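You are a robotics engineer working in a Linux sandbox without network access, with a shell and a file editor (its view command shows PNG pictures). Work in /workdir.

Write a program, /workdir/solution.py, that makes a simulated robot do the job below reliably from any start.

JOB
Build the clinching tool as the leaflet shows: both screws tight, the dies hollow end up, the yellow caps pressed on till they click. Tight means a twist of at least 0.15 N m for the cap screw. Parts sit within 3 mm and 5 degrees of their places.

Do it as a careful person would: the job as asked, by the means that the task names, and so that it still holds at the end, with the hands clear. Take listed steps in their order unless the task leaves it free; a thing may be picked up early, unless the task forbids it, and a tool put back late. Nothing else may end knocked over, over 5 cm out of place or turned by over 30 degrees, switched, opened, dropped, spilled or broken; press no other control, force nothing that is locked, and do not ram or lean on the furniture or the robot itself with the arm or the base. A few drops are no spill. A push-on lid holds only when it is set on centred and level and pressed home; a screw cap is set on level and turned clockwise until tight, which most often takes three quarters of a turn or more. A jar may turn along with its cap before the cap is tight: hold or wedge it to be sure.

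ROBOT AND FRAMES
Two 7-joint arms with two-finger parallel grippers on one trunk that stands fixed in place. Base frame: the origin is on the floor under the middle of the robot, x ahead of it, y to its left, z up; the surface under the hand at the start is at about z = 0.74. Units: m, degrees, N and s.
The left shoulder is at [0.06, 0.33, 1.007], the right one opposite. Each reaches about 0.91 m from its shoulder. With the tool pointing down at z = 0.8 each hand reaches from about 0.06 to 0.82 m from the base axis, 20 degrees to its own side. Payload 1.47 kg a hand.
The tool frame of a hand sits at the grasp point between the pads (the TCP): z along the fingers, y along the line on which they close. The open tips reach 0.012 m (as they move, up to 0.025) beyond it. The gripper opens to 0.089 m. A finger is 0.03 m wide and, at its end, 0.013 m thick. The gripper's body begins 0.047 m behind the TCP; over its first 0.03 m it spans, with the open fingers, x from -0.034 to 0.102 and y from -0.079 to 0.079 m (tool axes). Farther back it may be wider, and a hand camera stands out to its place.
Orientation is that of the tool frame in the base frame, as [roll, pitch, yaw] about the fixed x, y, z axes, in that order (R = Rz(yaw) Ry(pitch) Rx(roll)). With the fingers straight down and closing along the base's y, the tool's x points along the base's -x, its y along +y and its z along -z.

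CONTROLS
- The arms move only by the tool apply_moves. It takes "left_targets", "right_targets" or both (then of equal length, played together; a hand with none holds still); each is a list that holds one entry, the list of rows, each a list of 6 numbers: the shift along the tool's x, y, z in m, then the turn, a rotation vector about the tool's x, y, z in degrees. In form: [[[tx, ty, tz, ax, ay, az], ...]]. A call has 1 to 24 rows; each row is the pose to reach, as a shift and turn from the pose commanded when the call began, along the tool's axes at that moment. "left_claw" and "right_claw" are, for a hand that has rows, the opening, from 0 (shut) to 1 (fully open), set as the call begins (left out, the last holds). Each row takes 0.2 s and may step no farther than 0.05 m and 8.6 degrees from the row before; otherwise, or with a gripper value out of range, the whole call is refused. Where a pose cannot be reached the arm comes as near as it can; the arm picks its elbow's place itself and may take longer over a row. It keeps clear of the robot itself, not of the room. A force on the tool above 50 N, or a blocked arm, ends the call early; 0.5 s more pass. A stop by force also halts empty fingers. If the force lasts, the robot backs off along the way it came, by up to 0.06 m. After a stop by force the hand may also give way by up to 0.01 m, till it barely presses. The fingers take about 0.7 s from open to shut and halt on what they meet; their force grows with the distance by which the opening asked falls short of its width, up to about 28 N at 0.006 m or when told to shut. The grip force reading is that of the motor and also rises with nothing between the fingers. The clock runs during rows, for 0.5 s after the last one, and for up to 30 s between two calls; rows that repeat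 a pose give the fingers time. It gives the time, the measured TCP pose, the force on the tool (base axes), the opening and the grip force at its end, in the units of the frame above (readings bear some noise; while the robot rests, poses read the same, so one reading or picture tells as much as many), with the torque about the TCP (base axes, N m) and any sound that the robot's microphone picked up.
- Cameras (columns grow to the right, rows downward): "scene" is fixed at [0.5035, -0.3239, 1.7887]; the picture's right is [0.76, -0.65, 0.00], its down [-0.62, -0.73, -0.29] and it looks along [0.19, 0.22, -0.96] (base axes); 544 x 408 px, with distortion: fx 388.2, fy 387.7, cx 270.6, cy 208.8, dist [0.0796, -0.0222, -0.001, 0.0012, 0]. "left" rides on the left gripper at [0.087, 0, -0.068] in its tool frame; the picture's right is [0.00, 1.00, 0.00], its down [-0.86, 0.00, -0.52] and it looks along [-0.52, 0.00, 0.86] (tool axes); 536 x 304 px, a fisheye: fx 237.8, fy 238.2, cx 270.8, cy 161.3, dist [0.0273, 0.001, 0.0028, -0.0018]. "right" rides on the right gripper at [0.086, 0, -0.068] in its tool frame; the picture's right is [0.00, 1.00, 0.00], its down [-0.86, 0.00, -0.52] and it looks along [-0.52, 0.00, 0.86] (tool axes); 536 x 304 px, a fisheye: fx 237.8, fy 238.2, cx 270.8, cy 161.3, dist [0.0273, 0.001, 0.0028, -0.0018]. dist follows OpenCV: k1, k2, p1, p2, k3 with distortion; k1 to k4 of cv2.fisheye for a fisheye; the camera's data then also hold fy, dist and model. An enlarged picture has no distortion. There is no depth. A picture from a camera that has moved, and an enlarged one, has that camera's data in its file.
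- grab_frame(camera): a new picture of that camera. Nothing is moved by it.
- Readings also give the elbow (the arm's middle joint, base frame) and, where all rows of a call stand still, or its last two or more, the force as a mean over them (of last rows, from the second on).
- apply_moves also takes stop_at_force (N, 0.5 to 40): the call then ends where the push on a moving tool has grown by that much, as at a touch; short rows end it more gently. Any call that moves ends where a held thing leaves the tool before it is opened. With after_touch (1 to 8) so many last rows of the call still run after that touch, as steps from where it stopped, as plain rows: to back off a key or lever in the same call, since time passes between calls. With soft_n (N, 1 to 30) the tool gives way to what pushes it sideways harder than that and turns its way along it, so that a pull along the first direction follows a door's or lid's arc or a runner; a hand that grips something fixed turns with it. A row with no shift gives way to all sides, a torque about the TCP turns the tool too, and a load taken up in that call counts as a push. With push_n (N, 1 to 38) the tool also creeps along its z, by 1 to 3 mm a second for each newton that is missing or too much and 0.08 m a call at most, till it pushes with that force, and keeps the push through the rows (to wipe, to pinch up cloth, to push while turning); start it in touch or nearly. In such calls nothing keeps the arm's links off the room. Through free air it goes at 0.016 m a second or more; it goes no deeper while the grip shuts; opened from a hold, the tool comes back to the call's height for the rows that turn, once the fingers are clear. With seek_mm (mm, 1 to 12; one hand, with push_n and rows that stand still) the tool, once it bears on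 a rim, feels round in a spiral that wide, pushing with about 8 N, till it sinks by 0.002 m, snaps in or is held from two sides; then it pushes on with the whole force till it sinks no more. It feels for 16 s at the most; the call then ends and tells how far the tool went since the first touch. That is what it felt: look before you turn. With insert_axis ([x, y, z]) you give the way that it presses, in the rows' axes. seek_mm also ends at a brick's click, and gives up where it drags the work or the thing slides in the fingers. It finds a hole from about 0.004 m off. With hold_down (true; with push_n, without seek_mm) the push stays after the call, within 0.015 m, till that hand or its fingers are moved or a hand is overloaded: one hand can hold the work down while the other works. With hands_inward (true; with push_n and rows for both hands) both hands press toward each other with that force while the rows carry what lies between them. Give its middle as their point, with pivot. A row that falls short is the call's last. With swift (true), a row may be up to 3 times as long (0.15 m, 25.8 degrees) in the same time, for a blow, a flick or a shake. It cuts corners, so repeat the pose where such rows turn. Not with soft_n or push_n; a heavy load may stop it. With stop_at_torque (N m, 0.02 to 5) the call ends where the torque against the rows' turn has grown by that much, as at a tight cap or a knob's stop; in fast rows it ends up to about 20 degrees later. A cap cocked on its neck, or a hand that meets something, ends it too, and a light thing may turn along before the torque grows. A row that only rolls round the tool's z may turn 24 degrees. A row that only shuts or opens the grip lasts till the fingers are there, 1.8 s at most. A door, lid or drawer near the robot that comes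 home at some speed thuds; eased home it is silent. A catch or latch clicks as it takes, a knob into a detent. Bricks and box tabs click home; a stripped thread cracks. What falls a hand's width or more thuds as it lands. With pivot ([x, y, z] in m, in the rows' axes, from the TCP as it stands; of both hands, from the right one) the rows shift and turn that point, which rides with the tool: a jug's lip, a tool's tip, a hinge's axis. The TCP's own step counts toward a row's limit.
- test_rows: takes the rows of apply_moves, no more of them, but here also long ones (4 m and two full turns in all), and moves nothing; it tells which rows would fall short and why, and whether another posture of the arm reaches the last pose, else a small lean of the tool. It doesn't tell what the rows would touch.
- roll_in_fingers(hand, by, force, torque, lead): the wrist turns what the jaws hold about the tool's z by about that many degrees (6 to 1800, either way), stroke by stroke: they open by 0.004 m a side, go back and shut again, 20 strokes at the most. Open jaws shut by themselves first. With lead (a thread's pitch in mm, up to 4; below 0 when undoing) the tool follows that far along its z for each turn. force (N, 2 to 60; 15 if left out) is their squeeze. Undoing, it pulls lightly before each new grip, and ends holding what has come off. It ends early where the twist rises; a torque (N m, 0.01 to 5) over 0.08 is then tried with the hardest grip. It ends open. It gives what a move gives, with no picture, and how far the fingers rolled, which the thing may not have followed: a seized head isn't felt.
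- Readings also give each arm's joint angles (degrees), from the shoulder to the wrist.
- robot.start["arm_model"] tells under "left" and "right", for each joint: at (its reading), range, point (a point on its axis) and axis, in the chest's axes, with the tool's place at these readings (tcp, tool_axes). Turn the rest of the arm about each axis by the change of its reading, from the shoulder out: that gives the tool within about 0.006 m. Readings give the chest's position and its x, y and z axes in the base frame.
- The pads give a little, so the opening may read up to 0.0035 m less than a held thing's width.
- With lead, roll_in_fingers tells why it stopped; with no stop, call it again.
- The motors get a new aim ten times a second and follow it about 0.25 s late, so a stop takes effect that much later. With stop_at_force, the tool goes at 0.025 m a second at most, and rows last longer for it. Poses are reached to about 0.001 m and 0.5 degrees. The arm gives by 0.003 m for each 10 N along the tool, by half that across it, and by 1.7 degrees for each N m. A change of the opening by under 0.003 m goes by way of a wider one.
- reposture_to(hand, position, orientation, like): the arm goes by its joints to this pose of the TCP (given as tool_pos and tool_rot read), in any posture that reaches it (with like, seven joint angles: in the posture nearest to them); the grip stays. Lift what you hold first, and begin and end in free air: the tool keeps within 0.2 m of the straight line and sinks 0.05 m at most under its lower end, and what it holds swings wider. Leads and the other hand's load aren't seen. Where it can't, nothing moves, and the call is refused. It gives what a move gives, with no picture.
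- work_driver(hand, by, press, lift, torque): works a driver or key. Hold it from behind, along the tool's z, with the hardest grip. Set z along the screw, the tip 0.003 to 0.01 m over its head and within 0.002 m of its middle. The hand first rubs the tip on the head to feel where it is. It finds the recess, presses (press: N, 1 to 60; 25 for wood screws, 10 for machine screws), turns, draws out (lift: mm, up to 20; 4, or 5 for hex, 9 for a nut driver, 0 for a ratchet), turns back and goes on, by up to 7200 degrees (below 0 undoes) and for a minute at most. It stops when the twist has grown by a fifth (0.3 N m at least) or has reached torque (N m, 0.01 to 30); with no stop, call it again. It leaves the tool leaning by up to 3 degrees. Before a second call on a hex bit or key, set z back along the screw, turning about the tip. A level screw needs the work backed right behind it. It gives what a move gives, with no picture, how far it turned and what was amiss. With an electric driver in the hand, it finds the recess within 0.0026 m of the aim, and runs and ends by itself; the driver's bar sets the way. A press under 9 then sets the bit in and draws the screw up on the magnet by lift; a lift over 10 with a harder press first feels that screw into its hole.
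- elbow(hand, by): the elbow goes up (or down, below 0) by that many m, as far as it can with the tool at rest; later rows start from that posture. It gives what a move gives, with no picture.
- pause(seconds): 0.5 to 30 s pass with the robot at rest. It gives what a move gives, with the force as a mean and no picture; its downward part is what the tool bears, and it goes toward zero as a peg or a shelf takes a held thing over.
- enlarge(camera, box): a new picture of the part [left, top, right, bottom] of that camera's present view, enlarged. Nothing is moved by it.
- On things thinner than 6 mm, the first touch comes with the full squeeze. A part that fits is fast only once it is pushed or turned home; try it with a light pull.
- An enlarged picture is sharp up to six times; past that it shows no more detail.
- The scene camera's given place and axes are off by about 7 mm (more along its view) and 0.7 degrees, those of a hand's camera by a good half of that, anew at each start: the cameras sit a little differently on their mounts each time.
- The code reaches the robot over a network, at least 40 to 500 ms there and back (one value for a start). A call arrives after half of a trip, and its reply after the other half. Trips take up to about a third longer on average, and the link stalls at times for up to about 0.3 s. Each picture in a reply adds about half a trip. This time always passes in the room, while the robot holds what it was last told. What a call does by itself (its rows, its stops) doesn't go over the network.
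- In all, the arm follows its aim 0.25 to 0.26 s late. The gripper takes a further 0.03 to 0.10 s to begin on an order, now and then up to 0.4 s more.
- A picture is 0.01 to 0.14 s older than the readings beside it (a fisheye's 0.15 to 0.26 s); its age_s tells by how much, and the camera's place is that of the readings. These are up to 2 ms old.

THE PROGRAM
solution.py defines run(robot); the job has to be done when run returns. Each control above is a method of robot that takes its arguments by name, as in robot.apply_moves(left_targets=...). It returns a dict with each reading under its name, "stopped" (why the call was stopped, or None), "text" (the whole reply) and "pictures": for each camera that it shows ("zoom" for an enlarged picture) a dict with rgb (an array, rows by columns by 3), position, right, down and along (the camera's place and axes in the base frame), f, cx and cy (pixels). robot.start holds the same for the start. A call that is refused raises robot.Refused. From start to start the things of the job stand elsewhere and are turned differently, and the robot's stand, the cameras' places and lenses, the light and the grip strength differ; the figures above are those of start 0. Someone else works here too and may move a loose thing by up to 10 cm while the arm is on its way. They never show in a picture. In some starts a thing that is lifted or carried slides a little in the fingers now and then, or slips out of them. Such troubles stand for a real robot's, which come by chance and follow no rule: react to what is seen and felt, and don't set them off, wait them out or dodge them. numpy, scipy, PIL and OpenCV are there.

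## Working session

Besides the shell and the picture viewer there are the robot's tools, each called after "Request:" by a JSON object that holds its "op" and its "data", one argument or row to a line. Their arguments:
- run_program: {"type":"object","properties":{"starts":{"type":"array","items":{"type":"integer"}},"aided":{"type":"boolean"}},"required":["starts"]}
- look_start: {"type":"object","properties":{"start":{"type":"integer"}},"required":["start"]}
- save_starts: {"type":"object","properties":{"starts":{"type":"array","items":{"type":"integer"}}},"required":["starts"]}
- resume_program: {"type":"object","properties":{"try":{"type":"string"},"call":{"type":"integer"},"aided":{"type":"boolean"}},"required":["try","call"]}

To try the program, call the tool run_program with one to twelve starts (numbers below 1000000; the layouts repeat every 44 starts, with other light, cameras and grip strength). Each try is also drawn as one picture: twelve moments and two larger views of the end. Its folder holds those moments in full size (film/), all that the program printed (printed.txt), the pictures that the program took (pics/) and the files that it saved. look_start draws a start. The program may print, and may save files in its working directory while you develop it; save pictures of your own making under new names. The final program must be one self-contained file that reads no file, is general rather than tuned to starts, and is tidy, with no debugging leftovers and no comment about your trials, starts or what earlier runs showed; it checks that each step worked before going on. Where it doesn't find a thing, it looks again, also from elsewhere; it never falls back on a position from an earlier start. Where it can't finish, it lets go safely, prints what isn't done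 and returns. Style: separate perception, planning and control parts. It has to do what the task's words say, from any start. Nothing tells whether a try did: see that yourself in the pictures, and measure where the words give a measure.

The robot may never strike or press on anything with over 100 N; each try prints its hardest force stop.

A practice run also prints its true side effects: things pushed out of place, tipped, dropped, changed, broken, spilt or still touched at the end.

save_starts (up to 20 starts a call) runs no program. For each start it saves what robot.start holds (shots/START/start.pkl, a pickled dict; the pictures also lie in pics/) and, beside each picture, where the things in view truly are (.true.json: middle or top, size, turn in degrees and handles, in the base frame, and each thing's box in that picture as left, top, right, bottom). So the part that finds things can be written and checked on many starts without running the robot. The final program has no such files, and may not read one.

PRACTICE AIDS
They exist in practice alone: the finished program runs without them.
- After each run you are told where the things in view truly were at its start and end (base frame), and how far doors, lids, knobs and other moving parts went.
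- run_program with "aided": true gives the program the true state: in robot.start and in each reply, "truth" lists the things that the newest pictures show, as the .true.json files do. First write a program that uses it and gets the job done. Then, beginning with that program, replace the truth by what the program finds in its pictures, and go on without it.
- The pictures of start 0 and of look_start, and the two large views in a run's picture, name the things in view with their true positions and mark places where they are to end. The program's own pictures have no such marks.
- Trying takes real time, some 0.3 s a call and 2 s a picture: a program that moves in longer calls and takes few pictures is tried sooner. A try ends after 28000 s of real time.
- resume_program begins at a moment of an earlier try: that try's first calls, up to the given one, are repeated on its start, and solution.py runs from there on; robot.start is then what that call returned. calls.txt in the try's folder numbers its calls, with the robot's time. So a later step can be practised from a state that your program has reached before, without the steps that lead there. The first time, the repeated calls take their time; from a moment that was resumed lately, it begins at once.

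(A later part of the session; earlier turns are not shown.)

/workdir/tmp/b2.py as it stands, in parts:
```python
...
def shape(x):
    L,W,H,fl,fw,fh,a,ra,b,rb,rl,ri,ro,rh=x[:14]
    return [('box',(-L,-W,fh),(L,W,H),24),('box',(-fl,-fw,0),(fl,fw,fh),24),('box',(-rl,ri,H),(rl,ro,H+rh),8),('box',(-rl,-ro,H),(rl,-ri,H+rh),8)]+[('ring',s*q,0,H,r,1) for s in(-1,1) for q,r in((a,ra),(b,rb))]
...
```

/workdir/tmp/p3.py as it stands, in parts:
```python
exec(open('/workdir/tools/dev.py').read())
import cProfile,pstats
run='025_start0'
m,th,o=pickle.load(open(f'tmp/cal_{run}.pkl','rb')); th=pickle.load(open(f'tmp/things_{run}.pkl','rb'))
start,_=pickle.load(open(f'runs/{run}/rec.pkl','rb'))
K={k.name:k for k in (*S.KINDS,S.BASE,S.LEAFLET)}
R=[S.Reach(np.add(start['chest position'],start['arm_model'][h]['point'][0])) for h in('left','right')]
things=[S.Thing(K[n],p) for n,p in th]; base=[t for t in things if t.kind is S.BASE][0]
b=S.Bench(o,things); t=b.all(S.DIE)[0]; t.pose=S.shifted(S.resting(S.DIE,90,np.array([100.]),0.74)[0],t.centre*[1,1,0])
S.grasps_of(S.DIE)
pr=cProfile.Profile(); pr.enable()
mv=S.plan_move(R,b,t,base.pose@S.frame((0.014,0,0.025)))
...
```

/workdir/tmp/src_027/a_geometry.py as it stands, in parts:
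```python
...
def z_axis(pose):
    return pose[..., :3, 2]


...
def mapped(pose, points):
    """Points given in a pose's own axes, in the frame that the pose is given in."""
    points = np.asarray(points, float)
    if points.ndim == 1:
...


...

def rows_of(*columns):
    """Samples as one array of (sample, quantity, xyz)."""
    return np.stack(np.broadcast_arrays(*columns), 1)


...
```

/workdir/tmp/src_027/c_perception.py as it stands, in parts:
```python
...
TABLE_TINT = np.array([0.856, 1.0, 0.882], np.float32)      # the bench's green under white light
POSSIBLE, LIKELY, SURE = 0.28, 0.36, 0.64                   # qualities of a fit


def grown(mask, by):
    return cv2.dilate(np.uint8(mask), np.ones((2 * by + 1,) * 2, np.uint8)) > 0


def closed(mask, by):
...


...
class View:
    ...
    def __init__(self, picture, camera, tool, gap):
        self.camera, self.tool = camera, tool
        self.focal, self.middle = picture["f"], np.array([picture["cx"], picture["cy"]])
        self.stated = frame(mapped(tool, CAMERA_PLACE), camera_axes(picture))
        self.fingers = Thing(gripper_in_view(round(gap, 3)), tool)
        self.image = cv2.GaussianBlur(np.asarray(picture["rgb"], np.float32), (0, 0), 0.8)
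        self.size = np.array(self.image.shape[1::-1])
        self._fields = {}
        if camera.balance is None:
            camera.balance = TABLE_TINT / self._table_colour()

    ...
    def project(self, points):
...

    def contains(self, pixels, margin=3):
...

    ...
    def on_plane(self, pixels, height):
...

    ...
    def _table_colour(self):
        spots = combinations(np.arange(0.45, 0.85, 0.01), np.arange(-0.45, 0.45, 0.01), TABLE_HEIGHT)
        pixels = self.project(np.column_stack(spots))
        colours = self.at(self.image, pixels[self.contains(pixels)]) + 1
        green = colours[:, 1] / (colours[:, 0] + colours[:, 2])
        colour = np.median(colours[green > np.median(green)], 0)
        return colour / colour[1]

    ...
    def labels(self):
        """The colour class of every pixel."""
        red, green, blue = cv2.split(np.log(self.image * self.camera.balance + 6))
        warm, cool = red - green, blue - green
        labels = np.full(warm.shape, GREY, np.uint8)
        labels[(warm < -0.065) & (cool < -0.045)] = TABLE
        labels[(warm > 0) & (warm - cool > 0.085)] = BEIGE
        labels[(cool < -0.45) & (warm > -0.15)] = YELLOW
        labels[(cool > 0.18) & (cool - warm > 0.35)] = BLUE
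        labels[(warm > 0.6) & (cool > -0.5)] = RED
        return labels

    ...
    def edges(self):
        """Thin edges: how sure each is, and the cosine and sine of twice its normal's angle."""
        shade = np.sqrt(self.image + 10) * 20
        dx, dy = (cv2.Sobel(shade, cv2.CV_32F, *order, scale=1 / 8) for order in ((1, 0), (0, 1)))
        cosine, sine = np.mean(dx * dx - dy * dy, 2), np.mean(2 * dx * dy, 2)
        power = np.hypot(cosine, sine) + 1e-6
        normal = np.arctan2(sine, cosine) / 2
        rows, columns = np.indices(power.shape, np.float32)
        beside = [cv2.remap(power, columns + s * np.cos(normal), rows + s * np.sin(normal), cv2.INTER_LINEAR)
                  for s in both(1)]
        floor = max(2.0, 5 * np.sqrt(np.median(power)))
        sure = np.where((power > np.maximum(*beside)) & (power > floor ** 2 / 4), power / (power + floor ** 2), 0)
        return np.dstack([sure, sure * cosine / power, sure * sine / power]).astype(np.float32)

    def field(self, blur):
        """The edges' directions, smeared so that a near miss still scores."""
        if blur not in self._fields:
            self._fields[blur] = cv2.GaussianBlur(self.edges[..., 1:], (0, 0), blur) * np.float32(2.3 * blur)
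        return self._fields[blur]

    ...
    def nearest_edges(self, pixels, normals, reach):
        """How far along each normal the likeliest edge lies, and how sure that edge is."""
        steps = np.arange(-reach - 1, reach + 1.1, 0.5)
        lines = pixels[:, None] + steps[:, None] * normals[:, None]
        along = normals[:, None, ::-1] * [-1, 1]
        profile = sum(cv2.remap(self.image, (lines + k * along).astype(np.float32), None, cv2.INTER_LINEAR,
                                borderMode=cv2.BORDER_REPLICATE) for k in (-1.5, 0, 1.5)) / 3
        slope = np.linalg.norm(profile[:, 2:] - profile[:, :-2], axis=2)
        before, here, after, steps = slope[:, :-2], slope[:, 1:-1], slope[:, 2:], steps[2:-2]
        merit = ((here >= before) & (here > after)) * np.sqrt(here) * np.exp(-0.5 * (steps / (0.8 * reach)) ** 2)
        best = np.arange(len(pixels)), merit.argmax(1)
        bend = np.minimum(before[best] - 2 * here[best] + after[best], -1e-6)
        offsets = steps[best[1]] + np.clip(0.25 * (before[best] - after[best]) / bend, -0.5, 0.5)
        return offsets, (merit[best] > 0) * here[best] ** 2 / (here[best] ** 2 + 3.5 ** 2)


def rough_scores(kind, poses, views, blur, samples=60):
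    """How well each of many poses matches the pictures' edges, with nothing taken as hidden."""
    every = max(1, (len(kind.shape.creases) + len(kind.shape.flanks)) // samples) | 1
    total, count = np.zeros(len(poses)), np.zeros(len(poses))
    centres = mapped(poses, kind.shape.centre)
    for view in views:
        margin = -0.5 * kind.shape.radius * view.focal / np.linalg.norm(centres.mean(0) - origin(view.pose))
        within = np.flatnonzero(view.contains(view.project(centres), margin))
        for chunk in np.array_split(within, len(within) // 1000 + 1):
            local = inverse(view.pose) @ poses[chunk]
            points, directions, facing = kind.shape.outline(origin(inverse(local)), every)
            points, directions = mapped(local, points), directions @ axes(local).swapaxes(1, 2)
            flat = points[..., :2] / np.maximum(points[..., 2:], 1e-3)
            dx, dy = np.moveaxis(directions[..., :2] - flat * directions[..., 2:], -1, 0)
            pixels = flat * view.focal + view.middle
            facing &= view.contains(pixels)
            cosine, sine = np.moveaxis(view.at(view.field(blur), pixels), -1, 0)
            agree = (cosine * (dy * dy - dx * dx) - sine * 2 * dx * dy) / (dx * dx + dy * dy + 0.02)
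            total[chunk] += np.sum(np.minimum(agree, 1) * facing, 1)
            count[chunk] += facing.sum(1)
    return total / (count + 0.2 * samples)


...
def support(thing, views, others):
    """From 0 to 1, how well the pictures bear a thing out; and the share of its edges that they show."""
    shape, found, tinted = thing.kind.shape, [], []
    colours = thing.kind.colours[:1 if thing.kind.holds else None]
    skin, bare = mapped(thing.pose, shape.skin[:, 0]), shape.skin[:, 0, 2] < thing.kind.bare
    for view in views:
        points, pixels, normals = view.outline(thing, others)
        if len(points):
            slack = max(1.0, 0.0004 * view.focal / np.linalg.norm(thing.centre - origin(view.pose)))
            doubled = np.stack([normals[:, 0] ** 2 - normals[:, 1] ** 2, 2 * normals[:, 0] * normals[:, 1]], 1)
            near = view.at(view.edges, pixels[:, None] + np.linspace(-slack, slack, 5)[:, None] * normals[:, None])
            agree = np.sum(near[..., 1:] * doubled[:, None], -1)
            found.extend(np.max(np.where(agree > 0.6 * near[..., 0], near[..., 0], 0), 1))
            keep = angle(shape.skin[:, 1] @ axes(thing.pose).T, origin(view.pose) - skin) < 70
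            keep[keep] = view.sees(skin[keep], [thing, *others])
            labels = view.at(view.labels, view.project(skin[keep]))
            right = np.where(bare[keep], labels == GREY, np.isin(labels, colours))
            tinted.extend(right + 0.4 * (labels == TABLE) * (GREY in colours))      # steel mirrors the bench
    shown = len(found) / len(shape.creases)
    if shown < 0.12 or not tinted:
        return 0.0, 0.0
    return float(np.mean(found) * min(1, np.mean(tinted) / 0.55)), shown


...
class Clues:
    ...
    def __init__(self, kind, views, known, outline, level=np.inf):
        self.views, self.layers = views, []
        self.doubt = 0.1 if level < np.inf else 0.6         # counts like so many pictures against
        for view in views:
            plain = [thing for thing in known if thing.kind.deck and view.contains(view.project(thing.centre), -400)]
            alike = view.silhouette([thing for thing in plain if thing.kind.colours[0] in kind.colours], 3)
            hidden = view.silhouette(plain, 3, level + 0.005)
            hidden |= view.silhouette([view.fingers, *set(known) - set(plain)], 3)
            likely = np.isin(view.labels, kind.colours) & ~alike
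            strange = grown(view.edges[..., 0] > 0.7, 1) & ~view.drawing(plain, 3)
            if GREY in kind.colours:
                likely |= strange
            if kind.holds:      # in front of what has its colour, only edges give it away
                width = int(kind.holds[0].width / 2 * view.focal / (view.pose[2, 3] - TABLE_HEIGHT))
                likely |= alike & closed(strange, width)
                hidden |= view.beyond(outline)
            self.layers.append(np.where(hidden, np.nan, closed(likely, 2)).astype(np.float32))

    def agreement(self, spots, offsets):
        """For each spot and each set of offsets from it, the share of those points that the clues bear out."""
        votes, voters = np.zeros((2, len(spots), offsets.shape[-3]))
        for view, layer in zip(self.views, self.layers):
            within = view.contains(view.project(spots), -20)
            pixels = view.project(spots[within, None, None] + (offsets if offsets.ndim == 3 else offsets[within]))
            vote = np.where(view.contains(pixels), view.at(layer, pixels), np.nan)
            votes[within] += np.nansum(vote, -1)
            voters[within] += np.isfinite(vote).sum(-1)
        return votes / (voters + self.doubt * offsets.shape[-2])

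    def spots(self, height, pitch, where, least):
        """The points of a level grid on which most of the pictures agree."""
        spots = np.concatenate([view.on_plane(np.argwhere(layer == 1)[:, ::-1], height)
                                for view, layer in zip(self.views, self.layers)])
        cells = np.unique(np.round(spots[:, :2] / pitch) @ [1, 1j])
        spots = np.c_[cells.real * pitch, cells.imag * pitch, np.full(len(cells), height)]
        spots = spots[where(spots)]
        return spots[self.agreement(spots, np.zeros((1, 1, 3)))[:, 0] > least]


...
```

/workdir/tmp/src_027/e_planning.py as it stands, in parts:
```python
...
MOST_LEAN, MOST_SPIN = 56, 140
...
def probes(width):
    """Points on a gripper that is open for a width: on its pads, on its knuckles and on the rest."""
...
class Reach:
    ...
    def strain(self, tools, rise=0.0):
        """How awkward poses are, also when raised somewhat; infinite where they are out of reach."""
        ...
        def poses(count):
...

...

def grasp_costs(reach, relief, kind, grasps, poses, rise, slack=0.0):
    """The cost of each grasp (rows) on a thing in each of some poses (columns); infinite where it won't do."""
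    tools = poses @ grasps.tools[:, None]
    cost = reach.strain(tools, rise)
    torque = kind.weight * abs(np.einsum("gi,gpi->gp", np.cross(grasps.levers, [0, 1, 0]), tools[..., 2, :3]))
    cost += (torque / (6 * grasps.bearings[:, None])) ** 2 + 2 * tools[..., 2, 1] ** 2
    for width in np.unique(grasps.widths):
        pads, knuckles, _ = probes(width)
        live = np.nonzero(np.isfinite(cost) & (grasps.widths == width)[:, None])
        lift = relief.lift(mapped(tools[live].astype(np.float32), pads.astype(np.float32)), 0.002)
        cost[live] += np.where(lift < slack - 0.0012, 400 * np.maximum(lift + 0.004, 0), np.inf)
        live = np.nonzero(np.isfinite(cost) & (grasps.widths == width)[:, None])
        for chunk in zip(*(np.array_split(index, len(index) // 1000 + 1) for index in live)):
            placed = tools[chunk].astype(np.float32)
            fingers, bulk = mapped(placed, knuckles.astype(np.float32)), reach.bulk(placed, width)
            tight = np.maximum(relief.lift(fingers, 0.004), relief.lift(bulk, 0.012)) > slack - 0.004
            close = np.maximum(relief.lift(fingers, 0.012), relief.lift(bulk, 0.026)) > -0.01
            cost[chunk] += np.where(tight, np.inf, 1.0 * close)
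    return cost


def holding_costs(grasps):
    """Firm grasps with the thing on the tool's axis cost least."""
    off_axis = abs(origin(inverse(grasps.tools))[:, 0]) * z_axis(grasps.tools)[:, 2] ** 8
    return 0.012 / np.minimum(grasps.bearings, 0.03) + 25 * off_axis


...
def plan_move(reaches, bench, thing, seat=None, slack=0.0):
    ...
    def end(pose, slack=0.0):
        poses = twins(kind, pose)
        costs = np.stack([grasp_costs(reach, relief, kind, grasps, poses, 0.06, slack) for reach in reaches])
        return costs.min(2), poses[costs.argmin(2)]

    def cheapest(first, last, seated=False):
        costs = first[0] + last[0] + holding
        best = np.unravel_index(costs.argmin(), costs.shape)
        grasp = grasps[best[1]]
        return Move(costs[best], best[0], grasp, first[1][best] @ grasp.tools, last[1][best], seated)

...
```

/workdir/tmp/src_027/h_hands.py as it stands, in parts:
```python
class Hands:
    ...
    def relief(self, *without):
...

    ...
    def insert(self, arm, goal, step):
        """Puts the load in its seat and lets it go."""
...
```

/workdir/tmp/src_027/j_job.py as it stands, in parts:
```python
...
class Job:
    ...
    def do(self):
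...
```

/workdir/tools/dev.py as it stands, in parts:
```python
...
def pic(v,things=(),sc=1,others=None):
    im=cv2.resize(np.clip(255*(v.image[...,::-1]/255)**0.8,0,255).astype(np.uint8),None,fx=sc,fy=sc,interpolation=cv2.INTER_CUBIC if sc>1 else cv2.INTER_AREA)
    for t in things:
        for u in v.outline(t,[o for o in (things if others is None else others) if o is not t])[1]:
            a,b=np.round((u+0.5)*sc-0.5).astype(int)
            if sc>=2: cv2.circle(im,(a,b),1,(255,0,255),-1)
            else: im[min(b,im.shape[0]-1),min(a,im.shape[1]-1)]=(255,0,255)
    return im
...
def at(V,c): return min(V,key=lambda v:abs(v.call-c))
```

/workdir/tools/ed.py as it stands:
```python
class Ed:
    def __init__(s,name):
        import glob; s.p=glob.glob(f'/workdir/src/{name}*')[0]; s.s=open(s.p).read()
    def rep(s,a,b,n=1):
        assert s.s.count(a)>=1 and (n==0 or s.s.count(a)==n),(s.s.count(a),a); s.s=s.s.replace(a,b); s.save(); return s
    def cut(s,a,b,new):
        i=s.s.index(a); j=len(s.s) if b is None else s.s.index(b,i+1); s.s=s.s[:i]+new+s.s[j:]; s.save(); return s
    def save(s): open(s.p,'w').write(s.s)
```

```bash
cd /workdir; rm -f trace.txt; for s in 20 25 31; do ls -la runs/027_start$s | head; done
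```

```text
total 144
drwxr-xr-x  4 agent agent   4096 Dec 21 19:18 .
drwxr-xr-x 84 agent agent   4096 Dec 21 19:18 ..
drwxr-xr-x  2 agent agent   4096 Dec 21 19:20 .link
drwxr-xr-x  2 agent agent   4096 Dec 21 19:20 pics
-rw-r--r--  1 agent agent      0 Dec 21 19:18 printed.txt
-rw-r--r--  1 agent agent 124034 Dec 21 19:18 solution.py
-rw-r--r--  1 agent agent    263 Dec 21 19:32 trace.txt
total 144
drwxr-xr-x  4 agent agent   4096 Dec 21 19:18 .
drwxr-xr-x 84 agent agent   4096 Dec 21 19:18 ..
drwxr-xr-x  2 agent agent   4096 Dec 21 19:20 .link
drwxr-xr-x  2 agent agent   4096 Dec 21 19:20 pics
-rw-r--r--  1 agent agent      0 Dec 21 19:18 printed.txt
-rw-r--r--  1 agent agent 124034 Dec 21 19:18 solution.py
-rw-r--r--  1 agent agent    404 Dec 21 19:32 trace.txt
total 144
drwxr-xr-x  4 agent agent   4096 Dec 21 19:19 .
drwxr-xr-x 84 agent agent   4096 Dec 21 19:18 ..
drwxr-xr-x  2 agent agent   4096 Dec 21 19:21 .link
drwxr-xr-x  2 agent agent   4096 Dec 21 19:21 pics
-rw-r--r--  1 agent agent      0 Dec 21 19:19 printed.txt
-rw-r--r--  1 agent agent 124034 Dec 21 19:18 solution.py
-rw-r--r--  1 agent agent    329 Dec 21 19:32 trace.txt
```

```bash
cd /workdir; for s in 20 21 22 23 24 25 26 27 28 29 30 31; do echo "$s: $(ls runs/027_start$s/pics | wc -l) pics; $(stat -c %y runs/027_start$s/trace.txt | cut -c12-19) $(tail -1 runs/027_start$s/trace.txt | cut -c1-100)"; done; dmesg 2>/dev/null | tail -5; nproc; uptime; ps aux --sort=-rss | head -5 | cut -c1-200; for s in 0 1 9 14 11 16 17 19; do echo $s $(stat -c %y runs/025_start$s/solution.py runs/025_start$s/trace.txt | cut -c12-19); done
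```

```text
20: 50 pics; 19:32:05   90   136 discover hex key [ 0.3902 -0.2317  0.8087] T2 q0.80 
21: 50 pics; 19:21:01   88   122 discover hex key [ 0.3932 -0.4317  0.8095] T3 q0.81 [3.1s]
22: 50 pics; 19:21:45   87   132 track leaflet True q0.92 d(-3.9 0.4 -0.0)mm (-0.0 -0.0 -0.1)deg 
23: 50 pics; 19:31:51   91   138 discover rack [0.5206 0.31   0.749 ] T0 q0.83 [4.2s]
24: 50 pics; 19:21:40   87   128 discover rack [0.5705 0.3607 0.749 ] T0 q0.81 [4.3s]
25: 50 pics; 19:32:35   88   152 discover punch plate [ 0.6051 -0.2029  0.7775] T12 q0.89 [12.1s]
26: 50 pics; 19:21:11   87   125 discover hex key [ 0.4395 -0.3813  0.8089] T2 q0.86 [3.2s]
27: 50 pics; 19:21:26   88   138 discover hex key [ 0.3903 -0.2316  0.8091] T2 q0.82 [3.5s]
28: 50 pics; 19:33:17   88   131 discover die block [0.354  0.4474 0.749 ] T0 q0.84 [6.5s]
29: 50 pics; 19:32:00   88   125 discover hex key [ 0.4397 -0.2812  0.8087] T2 q0.85 
30: 50 pics; 19:32:20   88   130 discover hex key [ 0.4396 -0.2812  0.8085] T2 q0.84 
31: 50 pics; 19:32:23   89   153 discover hex key [ 0.4393 -0.2314  0.8088] T2 q0.83 
2
 19:34:04 up  3:16,  0 users,  load average: 6.35, 20.02, 14.88
USER       PID %CPU %MEM    VSZ   RSS TTY      STAT START   TIME COMMAND
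root         1  0.3  0.2  62340 11500 ?        S<Ll 16:18   0:43 /process_api --firecracker-init --addr 0.0.0.0:2024 --max-ws-buffer-size 32768 --block-local-connections --log-vsock-port 5002 --contro
agent    19169  0.0  0.1   7112  4220 ?        R    19:34   0:00 ps aux --sort=-rss
agent      848  0.0  0.0   5920  3400 ?        Ss   16:18   0:00 bash /dev/fd/3
0 16:23:47 16:47:16
1 16:23:48 16:54:57
9 16:23:27 17:09:03
14 16:23:48 17:43:33
11 16:23:27 16:46:16
16 16:23:27 16:48:43
17 16:23:27 16:50:06
19 16:23:48 16:52:01
```

```bash
cd /workdir; cat > tmp/e1.py <<'E'
import sys; sys.path.insert(0,'/workdir/tools')
from ed import Ed
a=Ed('a_')
a.rep('''def rows_of(*columns):''','''def batches(indices, size):
    """Indices in parts of a limited size, which bounds the memory that work on them takes."""
    return np.array_split(indices, len(indices) // max(size, 1) + 1)


def rows_of(*columns):''')
c=Ed('c_')
c.rep('''POSSIBLE, LIKELY, SURE = 0.28, 0.36, 0.64                   # qualities of a fit
''','''POSSIBLE, LIKELY, SURE = 0.28, 0.36, 0.64                   # qualities of a fit
GRAIN = np.float32(1 / 64)                                  # pictures are kept as whole multiples of this


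def packed(values):
    return np.int8(np.clip(np.round(values / GRAIN), -127, 127))
''')
c.rep('''        self.image = cv2.GaussianBlur(np.asarray(picture["rgb"], np.float32), (0, 0), 0.8)
''','''        self.image = np.uint16(cv2.GaussianBlur(np.asarray(picture["rgb"], np.float32), (0, 0), 0.8) / GRAIN)
''')
c.rep("colours = self.at(self.image, pixels[self.contains(pixels)]) + 1","colours = GRAIN * self.at(self.image, pixels[self.contains(pixels)]) + 1")
c.rep("np.log(self.image * self.camera.balance + 6)","np.log(GRAIN * self.image * self.camera.balance + 6)")
c.rep("np.sqrt(self.image + 10) * 20","np.sqrt(GRAIN * self.image + 10) * 20")
c.rep("        return np.dstack([sure, sure * cosine / power, sure * sine / power]).astype(np.float32)","        return packed(np.dstack([sure, sure * cosine / power, sure * sine / power]))")
c.rep("self._fields[blur] = cv2.GaussianBlur(self.edges[..., 1:], (0, 0), blur) * np.float32(2.3 * blur)","self._fields[blur] = packed(cv2.GaussianBlur(GRAIN * self.edges[..., 1:], (0, 0), blur) * 2.3 * blur)")
c.rep('''        profile = sum(cv2.remap(self.image, (lines + k * along).astype(np.float32), None, cv2.INTER_LINEAR,
                                borderMode=cv2.BORDER_REPLICATE) for k in (-1.5, 0, 1.5)) / 3''','''        profile = sum(GRAIN * cv2.remap(self.image, (lines + k * along).astype(np.float32), None, cv2.INTER_LINEAR,
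                                        borderMode=cv2.BORDER_REPLICATE) for k in (-1.5, 0, 1.5)) / 3''')
c.rep("for chunk in np.array_split(within, len(within) // 1000 + 1):","for chunk in batches(within, 30000 // samples):")
c.rep("np.moveaxis(view.at(view.field(blur), pixels), -1, 0)","np.moveaxis(GRAIN * view.at(view.field(blur), pixels), -1, 0)")
c.rep('''            near = view.at(view.edges, pixels[:, None] + np.linspace(-slack, slack, 5)[:, None] * normals[:, None])
''','''            across = np.linspace(-slack, slack, 5)[:, None] * normals[:, None]
            near = GRAIN * view.at(view.edges, pixels[:, None] + across)
''')
c.rep("grown(view.edges[..., 0] > 0.7, 1)","grown(GRAIN * view.edges[..., 0] > 0.7, 1)")
c.rep("np.where(hidden, np.nan, closed(likely, 2)).astype(np.float32)","np.int8(np.where(hidden, -1, closed(likely, 2)))")
c.rep('''            within = view.contains(view.project(spots), -20)
            pixels = view.project(spots[within, None, None] + (offsets if offsets.ndim == 3 else offsets[within]))
            vote = np.where(view.contains(pixels), view.at(layer, pixels), np.nan)
            votes[within] += np.nansum(vote, -1)
            voters[within] += np.isfinite(vote).sum(-1)
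''','''            within = np.flatnonzero(view.contains(view.project(spots), -20))
            for chunk in batches(within, 50000 // np.prod(offsets.shape[-3:-1])):
                pixels = view.project(spots[chunk, None, None] + (offsets if offsets.ndim == 3 else offsets[chunk]))
                vote = np.where(view.contains(pixels), view.at(layer, pixels), -1)
                votes[chunk] += np.sum(vote > 0, -1)
                voters[chunk] += np.sum(vote >= 0, -1)
''')
c.rep('''        spots = np.concatenate([view.on_plane(np.argwhere(layer == 1)[:, ::-1], height)
                                for view, layer in zip(self.views, self.layers)])
        cells = np.unique(np.round(spots[:, :2] / pitch) @ [1, 1j])
''','''        seen = (view.on_plane(np.argwhere(layer > 0)[:, ::-1], height) for view, layer in zip(self.views, self.layers))
        cells = np.unique(np.concatenate([np.unique(np.round(spots[:, :2] / pitch) @ [1, 1j]) for spots in seen]))
''')
e=Ed('e_')
e.cut("def grasp_costs(","def holding_costs(",'''def grasp_costs(reach, relief, kind, grasps, poses, rise, slack=0.0):
    """The cost of each grasp (rows) on a thing in each of some poses (columns); infinite where it won't do."""
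    costs = np.full((len(grasps.widths), len(poses)), np.inf)
    upright = z_axis(grasps.tools) @ poses[:, 2, :3].T < -np.cos(np.radians(MOST_LEAN))
    for width in np.unique(grasps.widths):
        pads, knuckles, _ = probes(width)
        for pairs in batches(np.argwhere(upright & (grasps.widths == width)[:, None]), 400):
            some = grasps[pairs[:, 0]]
            tools = poses[pairs[:, 1]] @ some.tools
            torque = kind.weight * np.sum(np.cross(some.levers, [0, 1, 0]) * tools[:, 2, :3], 1)
            lift = relief.lift(mapped(tools, pads), 0.002)
            cost = reach.strain(tools, rise) + (torque / (6 * some.bearings)) ** 2 + 2 * tools[:, 2, 1] ** 2
            cost += np.where(lift < slack - 0.0012, 400 * np.maximum(lift + 0.004, 0), np.inf)
            live = np.isfinite(cost)
            fingers, bulk = mapped(tools[live], knuckles), reach.bulk(tools[live], width)
            tight = np.maximum(relief.lift(fingers, 0.004), relief.lift(bulk, 0.012)) > slack - 0.004
            close = np.maximum(relief.lift(fingers, 0.012), relief.lift(bulk, 0.026)) > -0.01
            costs[tuple(pairs[live].T)] = np.where(tight, np.inf, cost[live] + close)
    return costs


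''')
e.rep("        return costs.min(2), poses[costs.argmin(2)]\n","        return costs.min(2), np.int8(costs.argmin(2)), poses\n")
e.rep("first[1][best] @ grasp.tools, last[1][best], seated)","first[2][first[1][best]] @ grasp.tools, last[2][last[1][best]], seated)")
E
python3 tmp/e1.py; sed -i 's/v\.image\[\.\.\.,::-1\]\/255/v.image[...,::-1]\/64\/255/g' tools/dev.py; grep -n "v.image" tools/dev.py | cut -c1-120; OMP_NUM_THREADS=1 timeout 550 python3 tmp/mem.py 025_start16 400;  OMP_NUM_THREADS=1 /usr/bin/env time -v python3 tmp/p3.py 2>&1 | head -3
```

```text
20:    im=cv2.resize(np.clip(255*(v.image[...,::-1]/64/255)**0.8,0,255).astype(np.uint8),None,fx=sc,fy=sc,interpolation=
30:    im=cv2.warpAffine(np.clip(255*(v.image[...,::-1]/64/255)**0.8,0,255).astype(np.uint8),M,(size,size),flags=cv2.INT
anon 53 file 42 peak 96 MB
(536, 536, 3)
8 discover leaflet anon 77 file 50 peak 143 MB 1.6s
8 discover base anon 79 file 50 peak 129 MB 2.5s
46 sweep  anon 94 file 50 peak 156 MB 1.3s
86 sweep  anon 111 file 50 peak 172 MB 1.2s
86 calibrate  anon 143 file 50 peak 193 MB 2.8s
86 discover rack anon 159 file 50 peak 210 MB 3.5s
86 discover rest anon 159 file 50 peak 210 MB 2.3s
86 discover key holder anon 159 file 50 peak 210 MB 1.8s
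86 discover hex key anon 159 file 50 peak 210 MB 2.7s
86 discover punch plate anon 165 file 50 peak 216 MB 16.1s
86 discover die block anon 168 file 50 peak 219 MB 4.5s
86 discover spring anon 168 file 50 peak 219 MB 2.2s
86 discover spring anon 168 file 50 peak 219 MB 1.6s
86 discover pillar anon 170 file 50 peak 221 MB 2.3s
86 discover pillar anon 170 file 50 peak 221 MB 2.1s
86 discover yellow cap anon 170 file 50 peak 221 MB 2.7s
86 discover yellow cap anon 170 file 50 peak 221 MB 1.8s
86 discover die anon 170 file 50 peak 221 MB 2.3s
86 discover die anon 170 file 50 peak 221 MB 2.9s
86 discover cap screw anon 173 file 50 peak 224 MB 6.8s
86 discover cap screw anon 173 file 50 peak 224 MB 7.0s
86 calibrate  anon 173 file 50 peak 224 MB 1.0s
96 discover hex key anon 141 file 50 peak 192 MB 1.8s
113 discover die block anon 141 file 50 peak 192 MB 3.4s
128 discover cap screw anon 141 file 50 peak 192 MB 2.8s
142 plan_move  anon 141 file 50 peak 258 MB 1.1s
diverged at 163: enlarge vs apply_moves
cpu 91.066047254
env: ‘time’: No such file or directory
```

```bash
cd /workdir && ls && wc -l src/*.py && awk 'length>120{print FILENAME": "FNR}' src/*.py; free -m; ps aux --sort=-rss | head -5
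```

```text
__pycache__
pics
runs
shots
solution.py
src
start0
tmp
tools
   283 src/a_geometry.py
   192 src/b_models.py
   600 src/c_perception.py
   115 src/d_bench.py
   391 src/e_planning.py
   208 src/f_arm.py
   151 src/g_eyes.py
   205 src/h_hands.py
    72 src/i_screws.py
   206 src/j_job.py
  2423 total
               total        used        free      shared  buff/cache   available
Mem:            3987         330        3594          13         283        3656
Swap:              0           0           0
USER       PID %CPU %MEM    VSZ   RSS TTY      STAT START   TIME COMMAND
root         1  0.3  0.2  62308 11484 ?        S<Ll 16:18   0:44 /process_api --firecracker-init --addr 0.0.0.0:2024 --max-ws-buffer-size 32768 --block-local-connections --log-vsock-port 5002 --control-vsock-port 5001 --listen-vsock-port 2024 --tcp-readiness-only --auth-required
agent    19257  0.0  0.1   7112  4220 ?        R    19:39   0:00 ps aux --sort=-rss
agent      848  0.0  0.0   5920  3400 ?        Ss   16:18   0:00 bash /dev/fd/3
```

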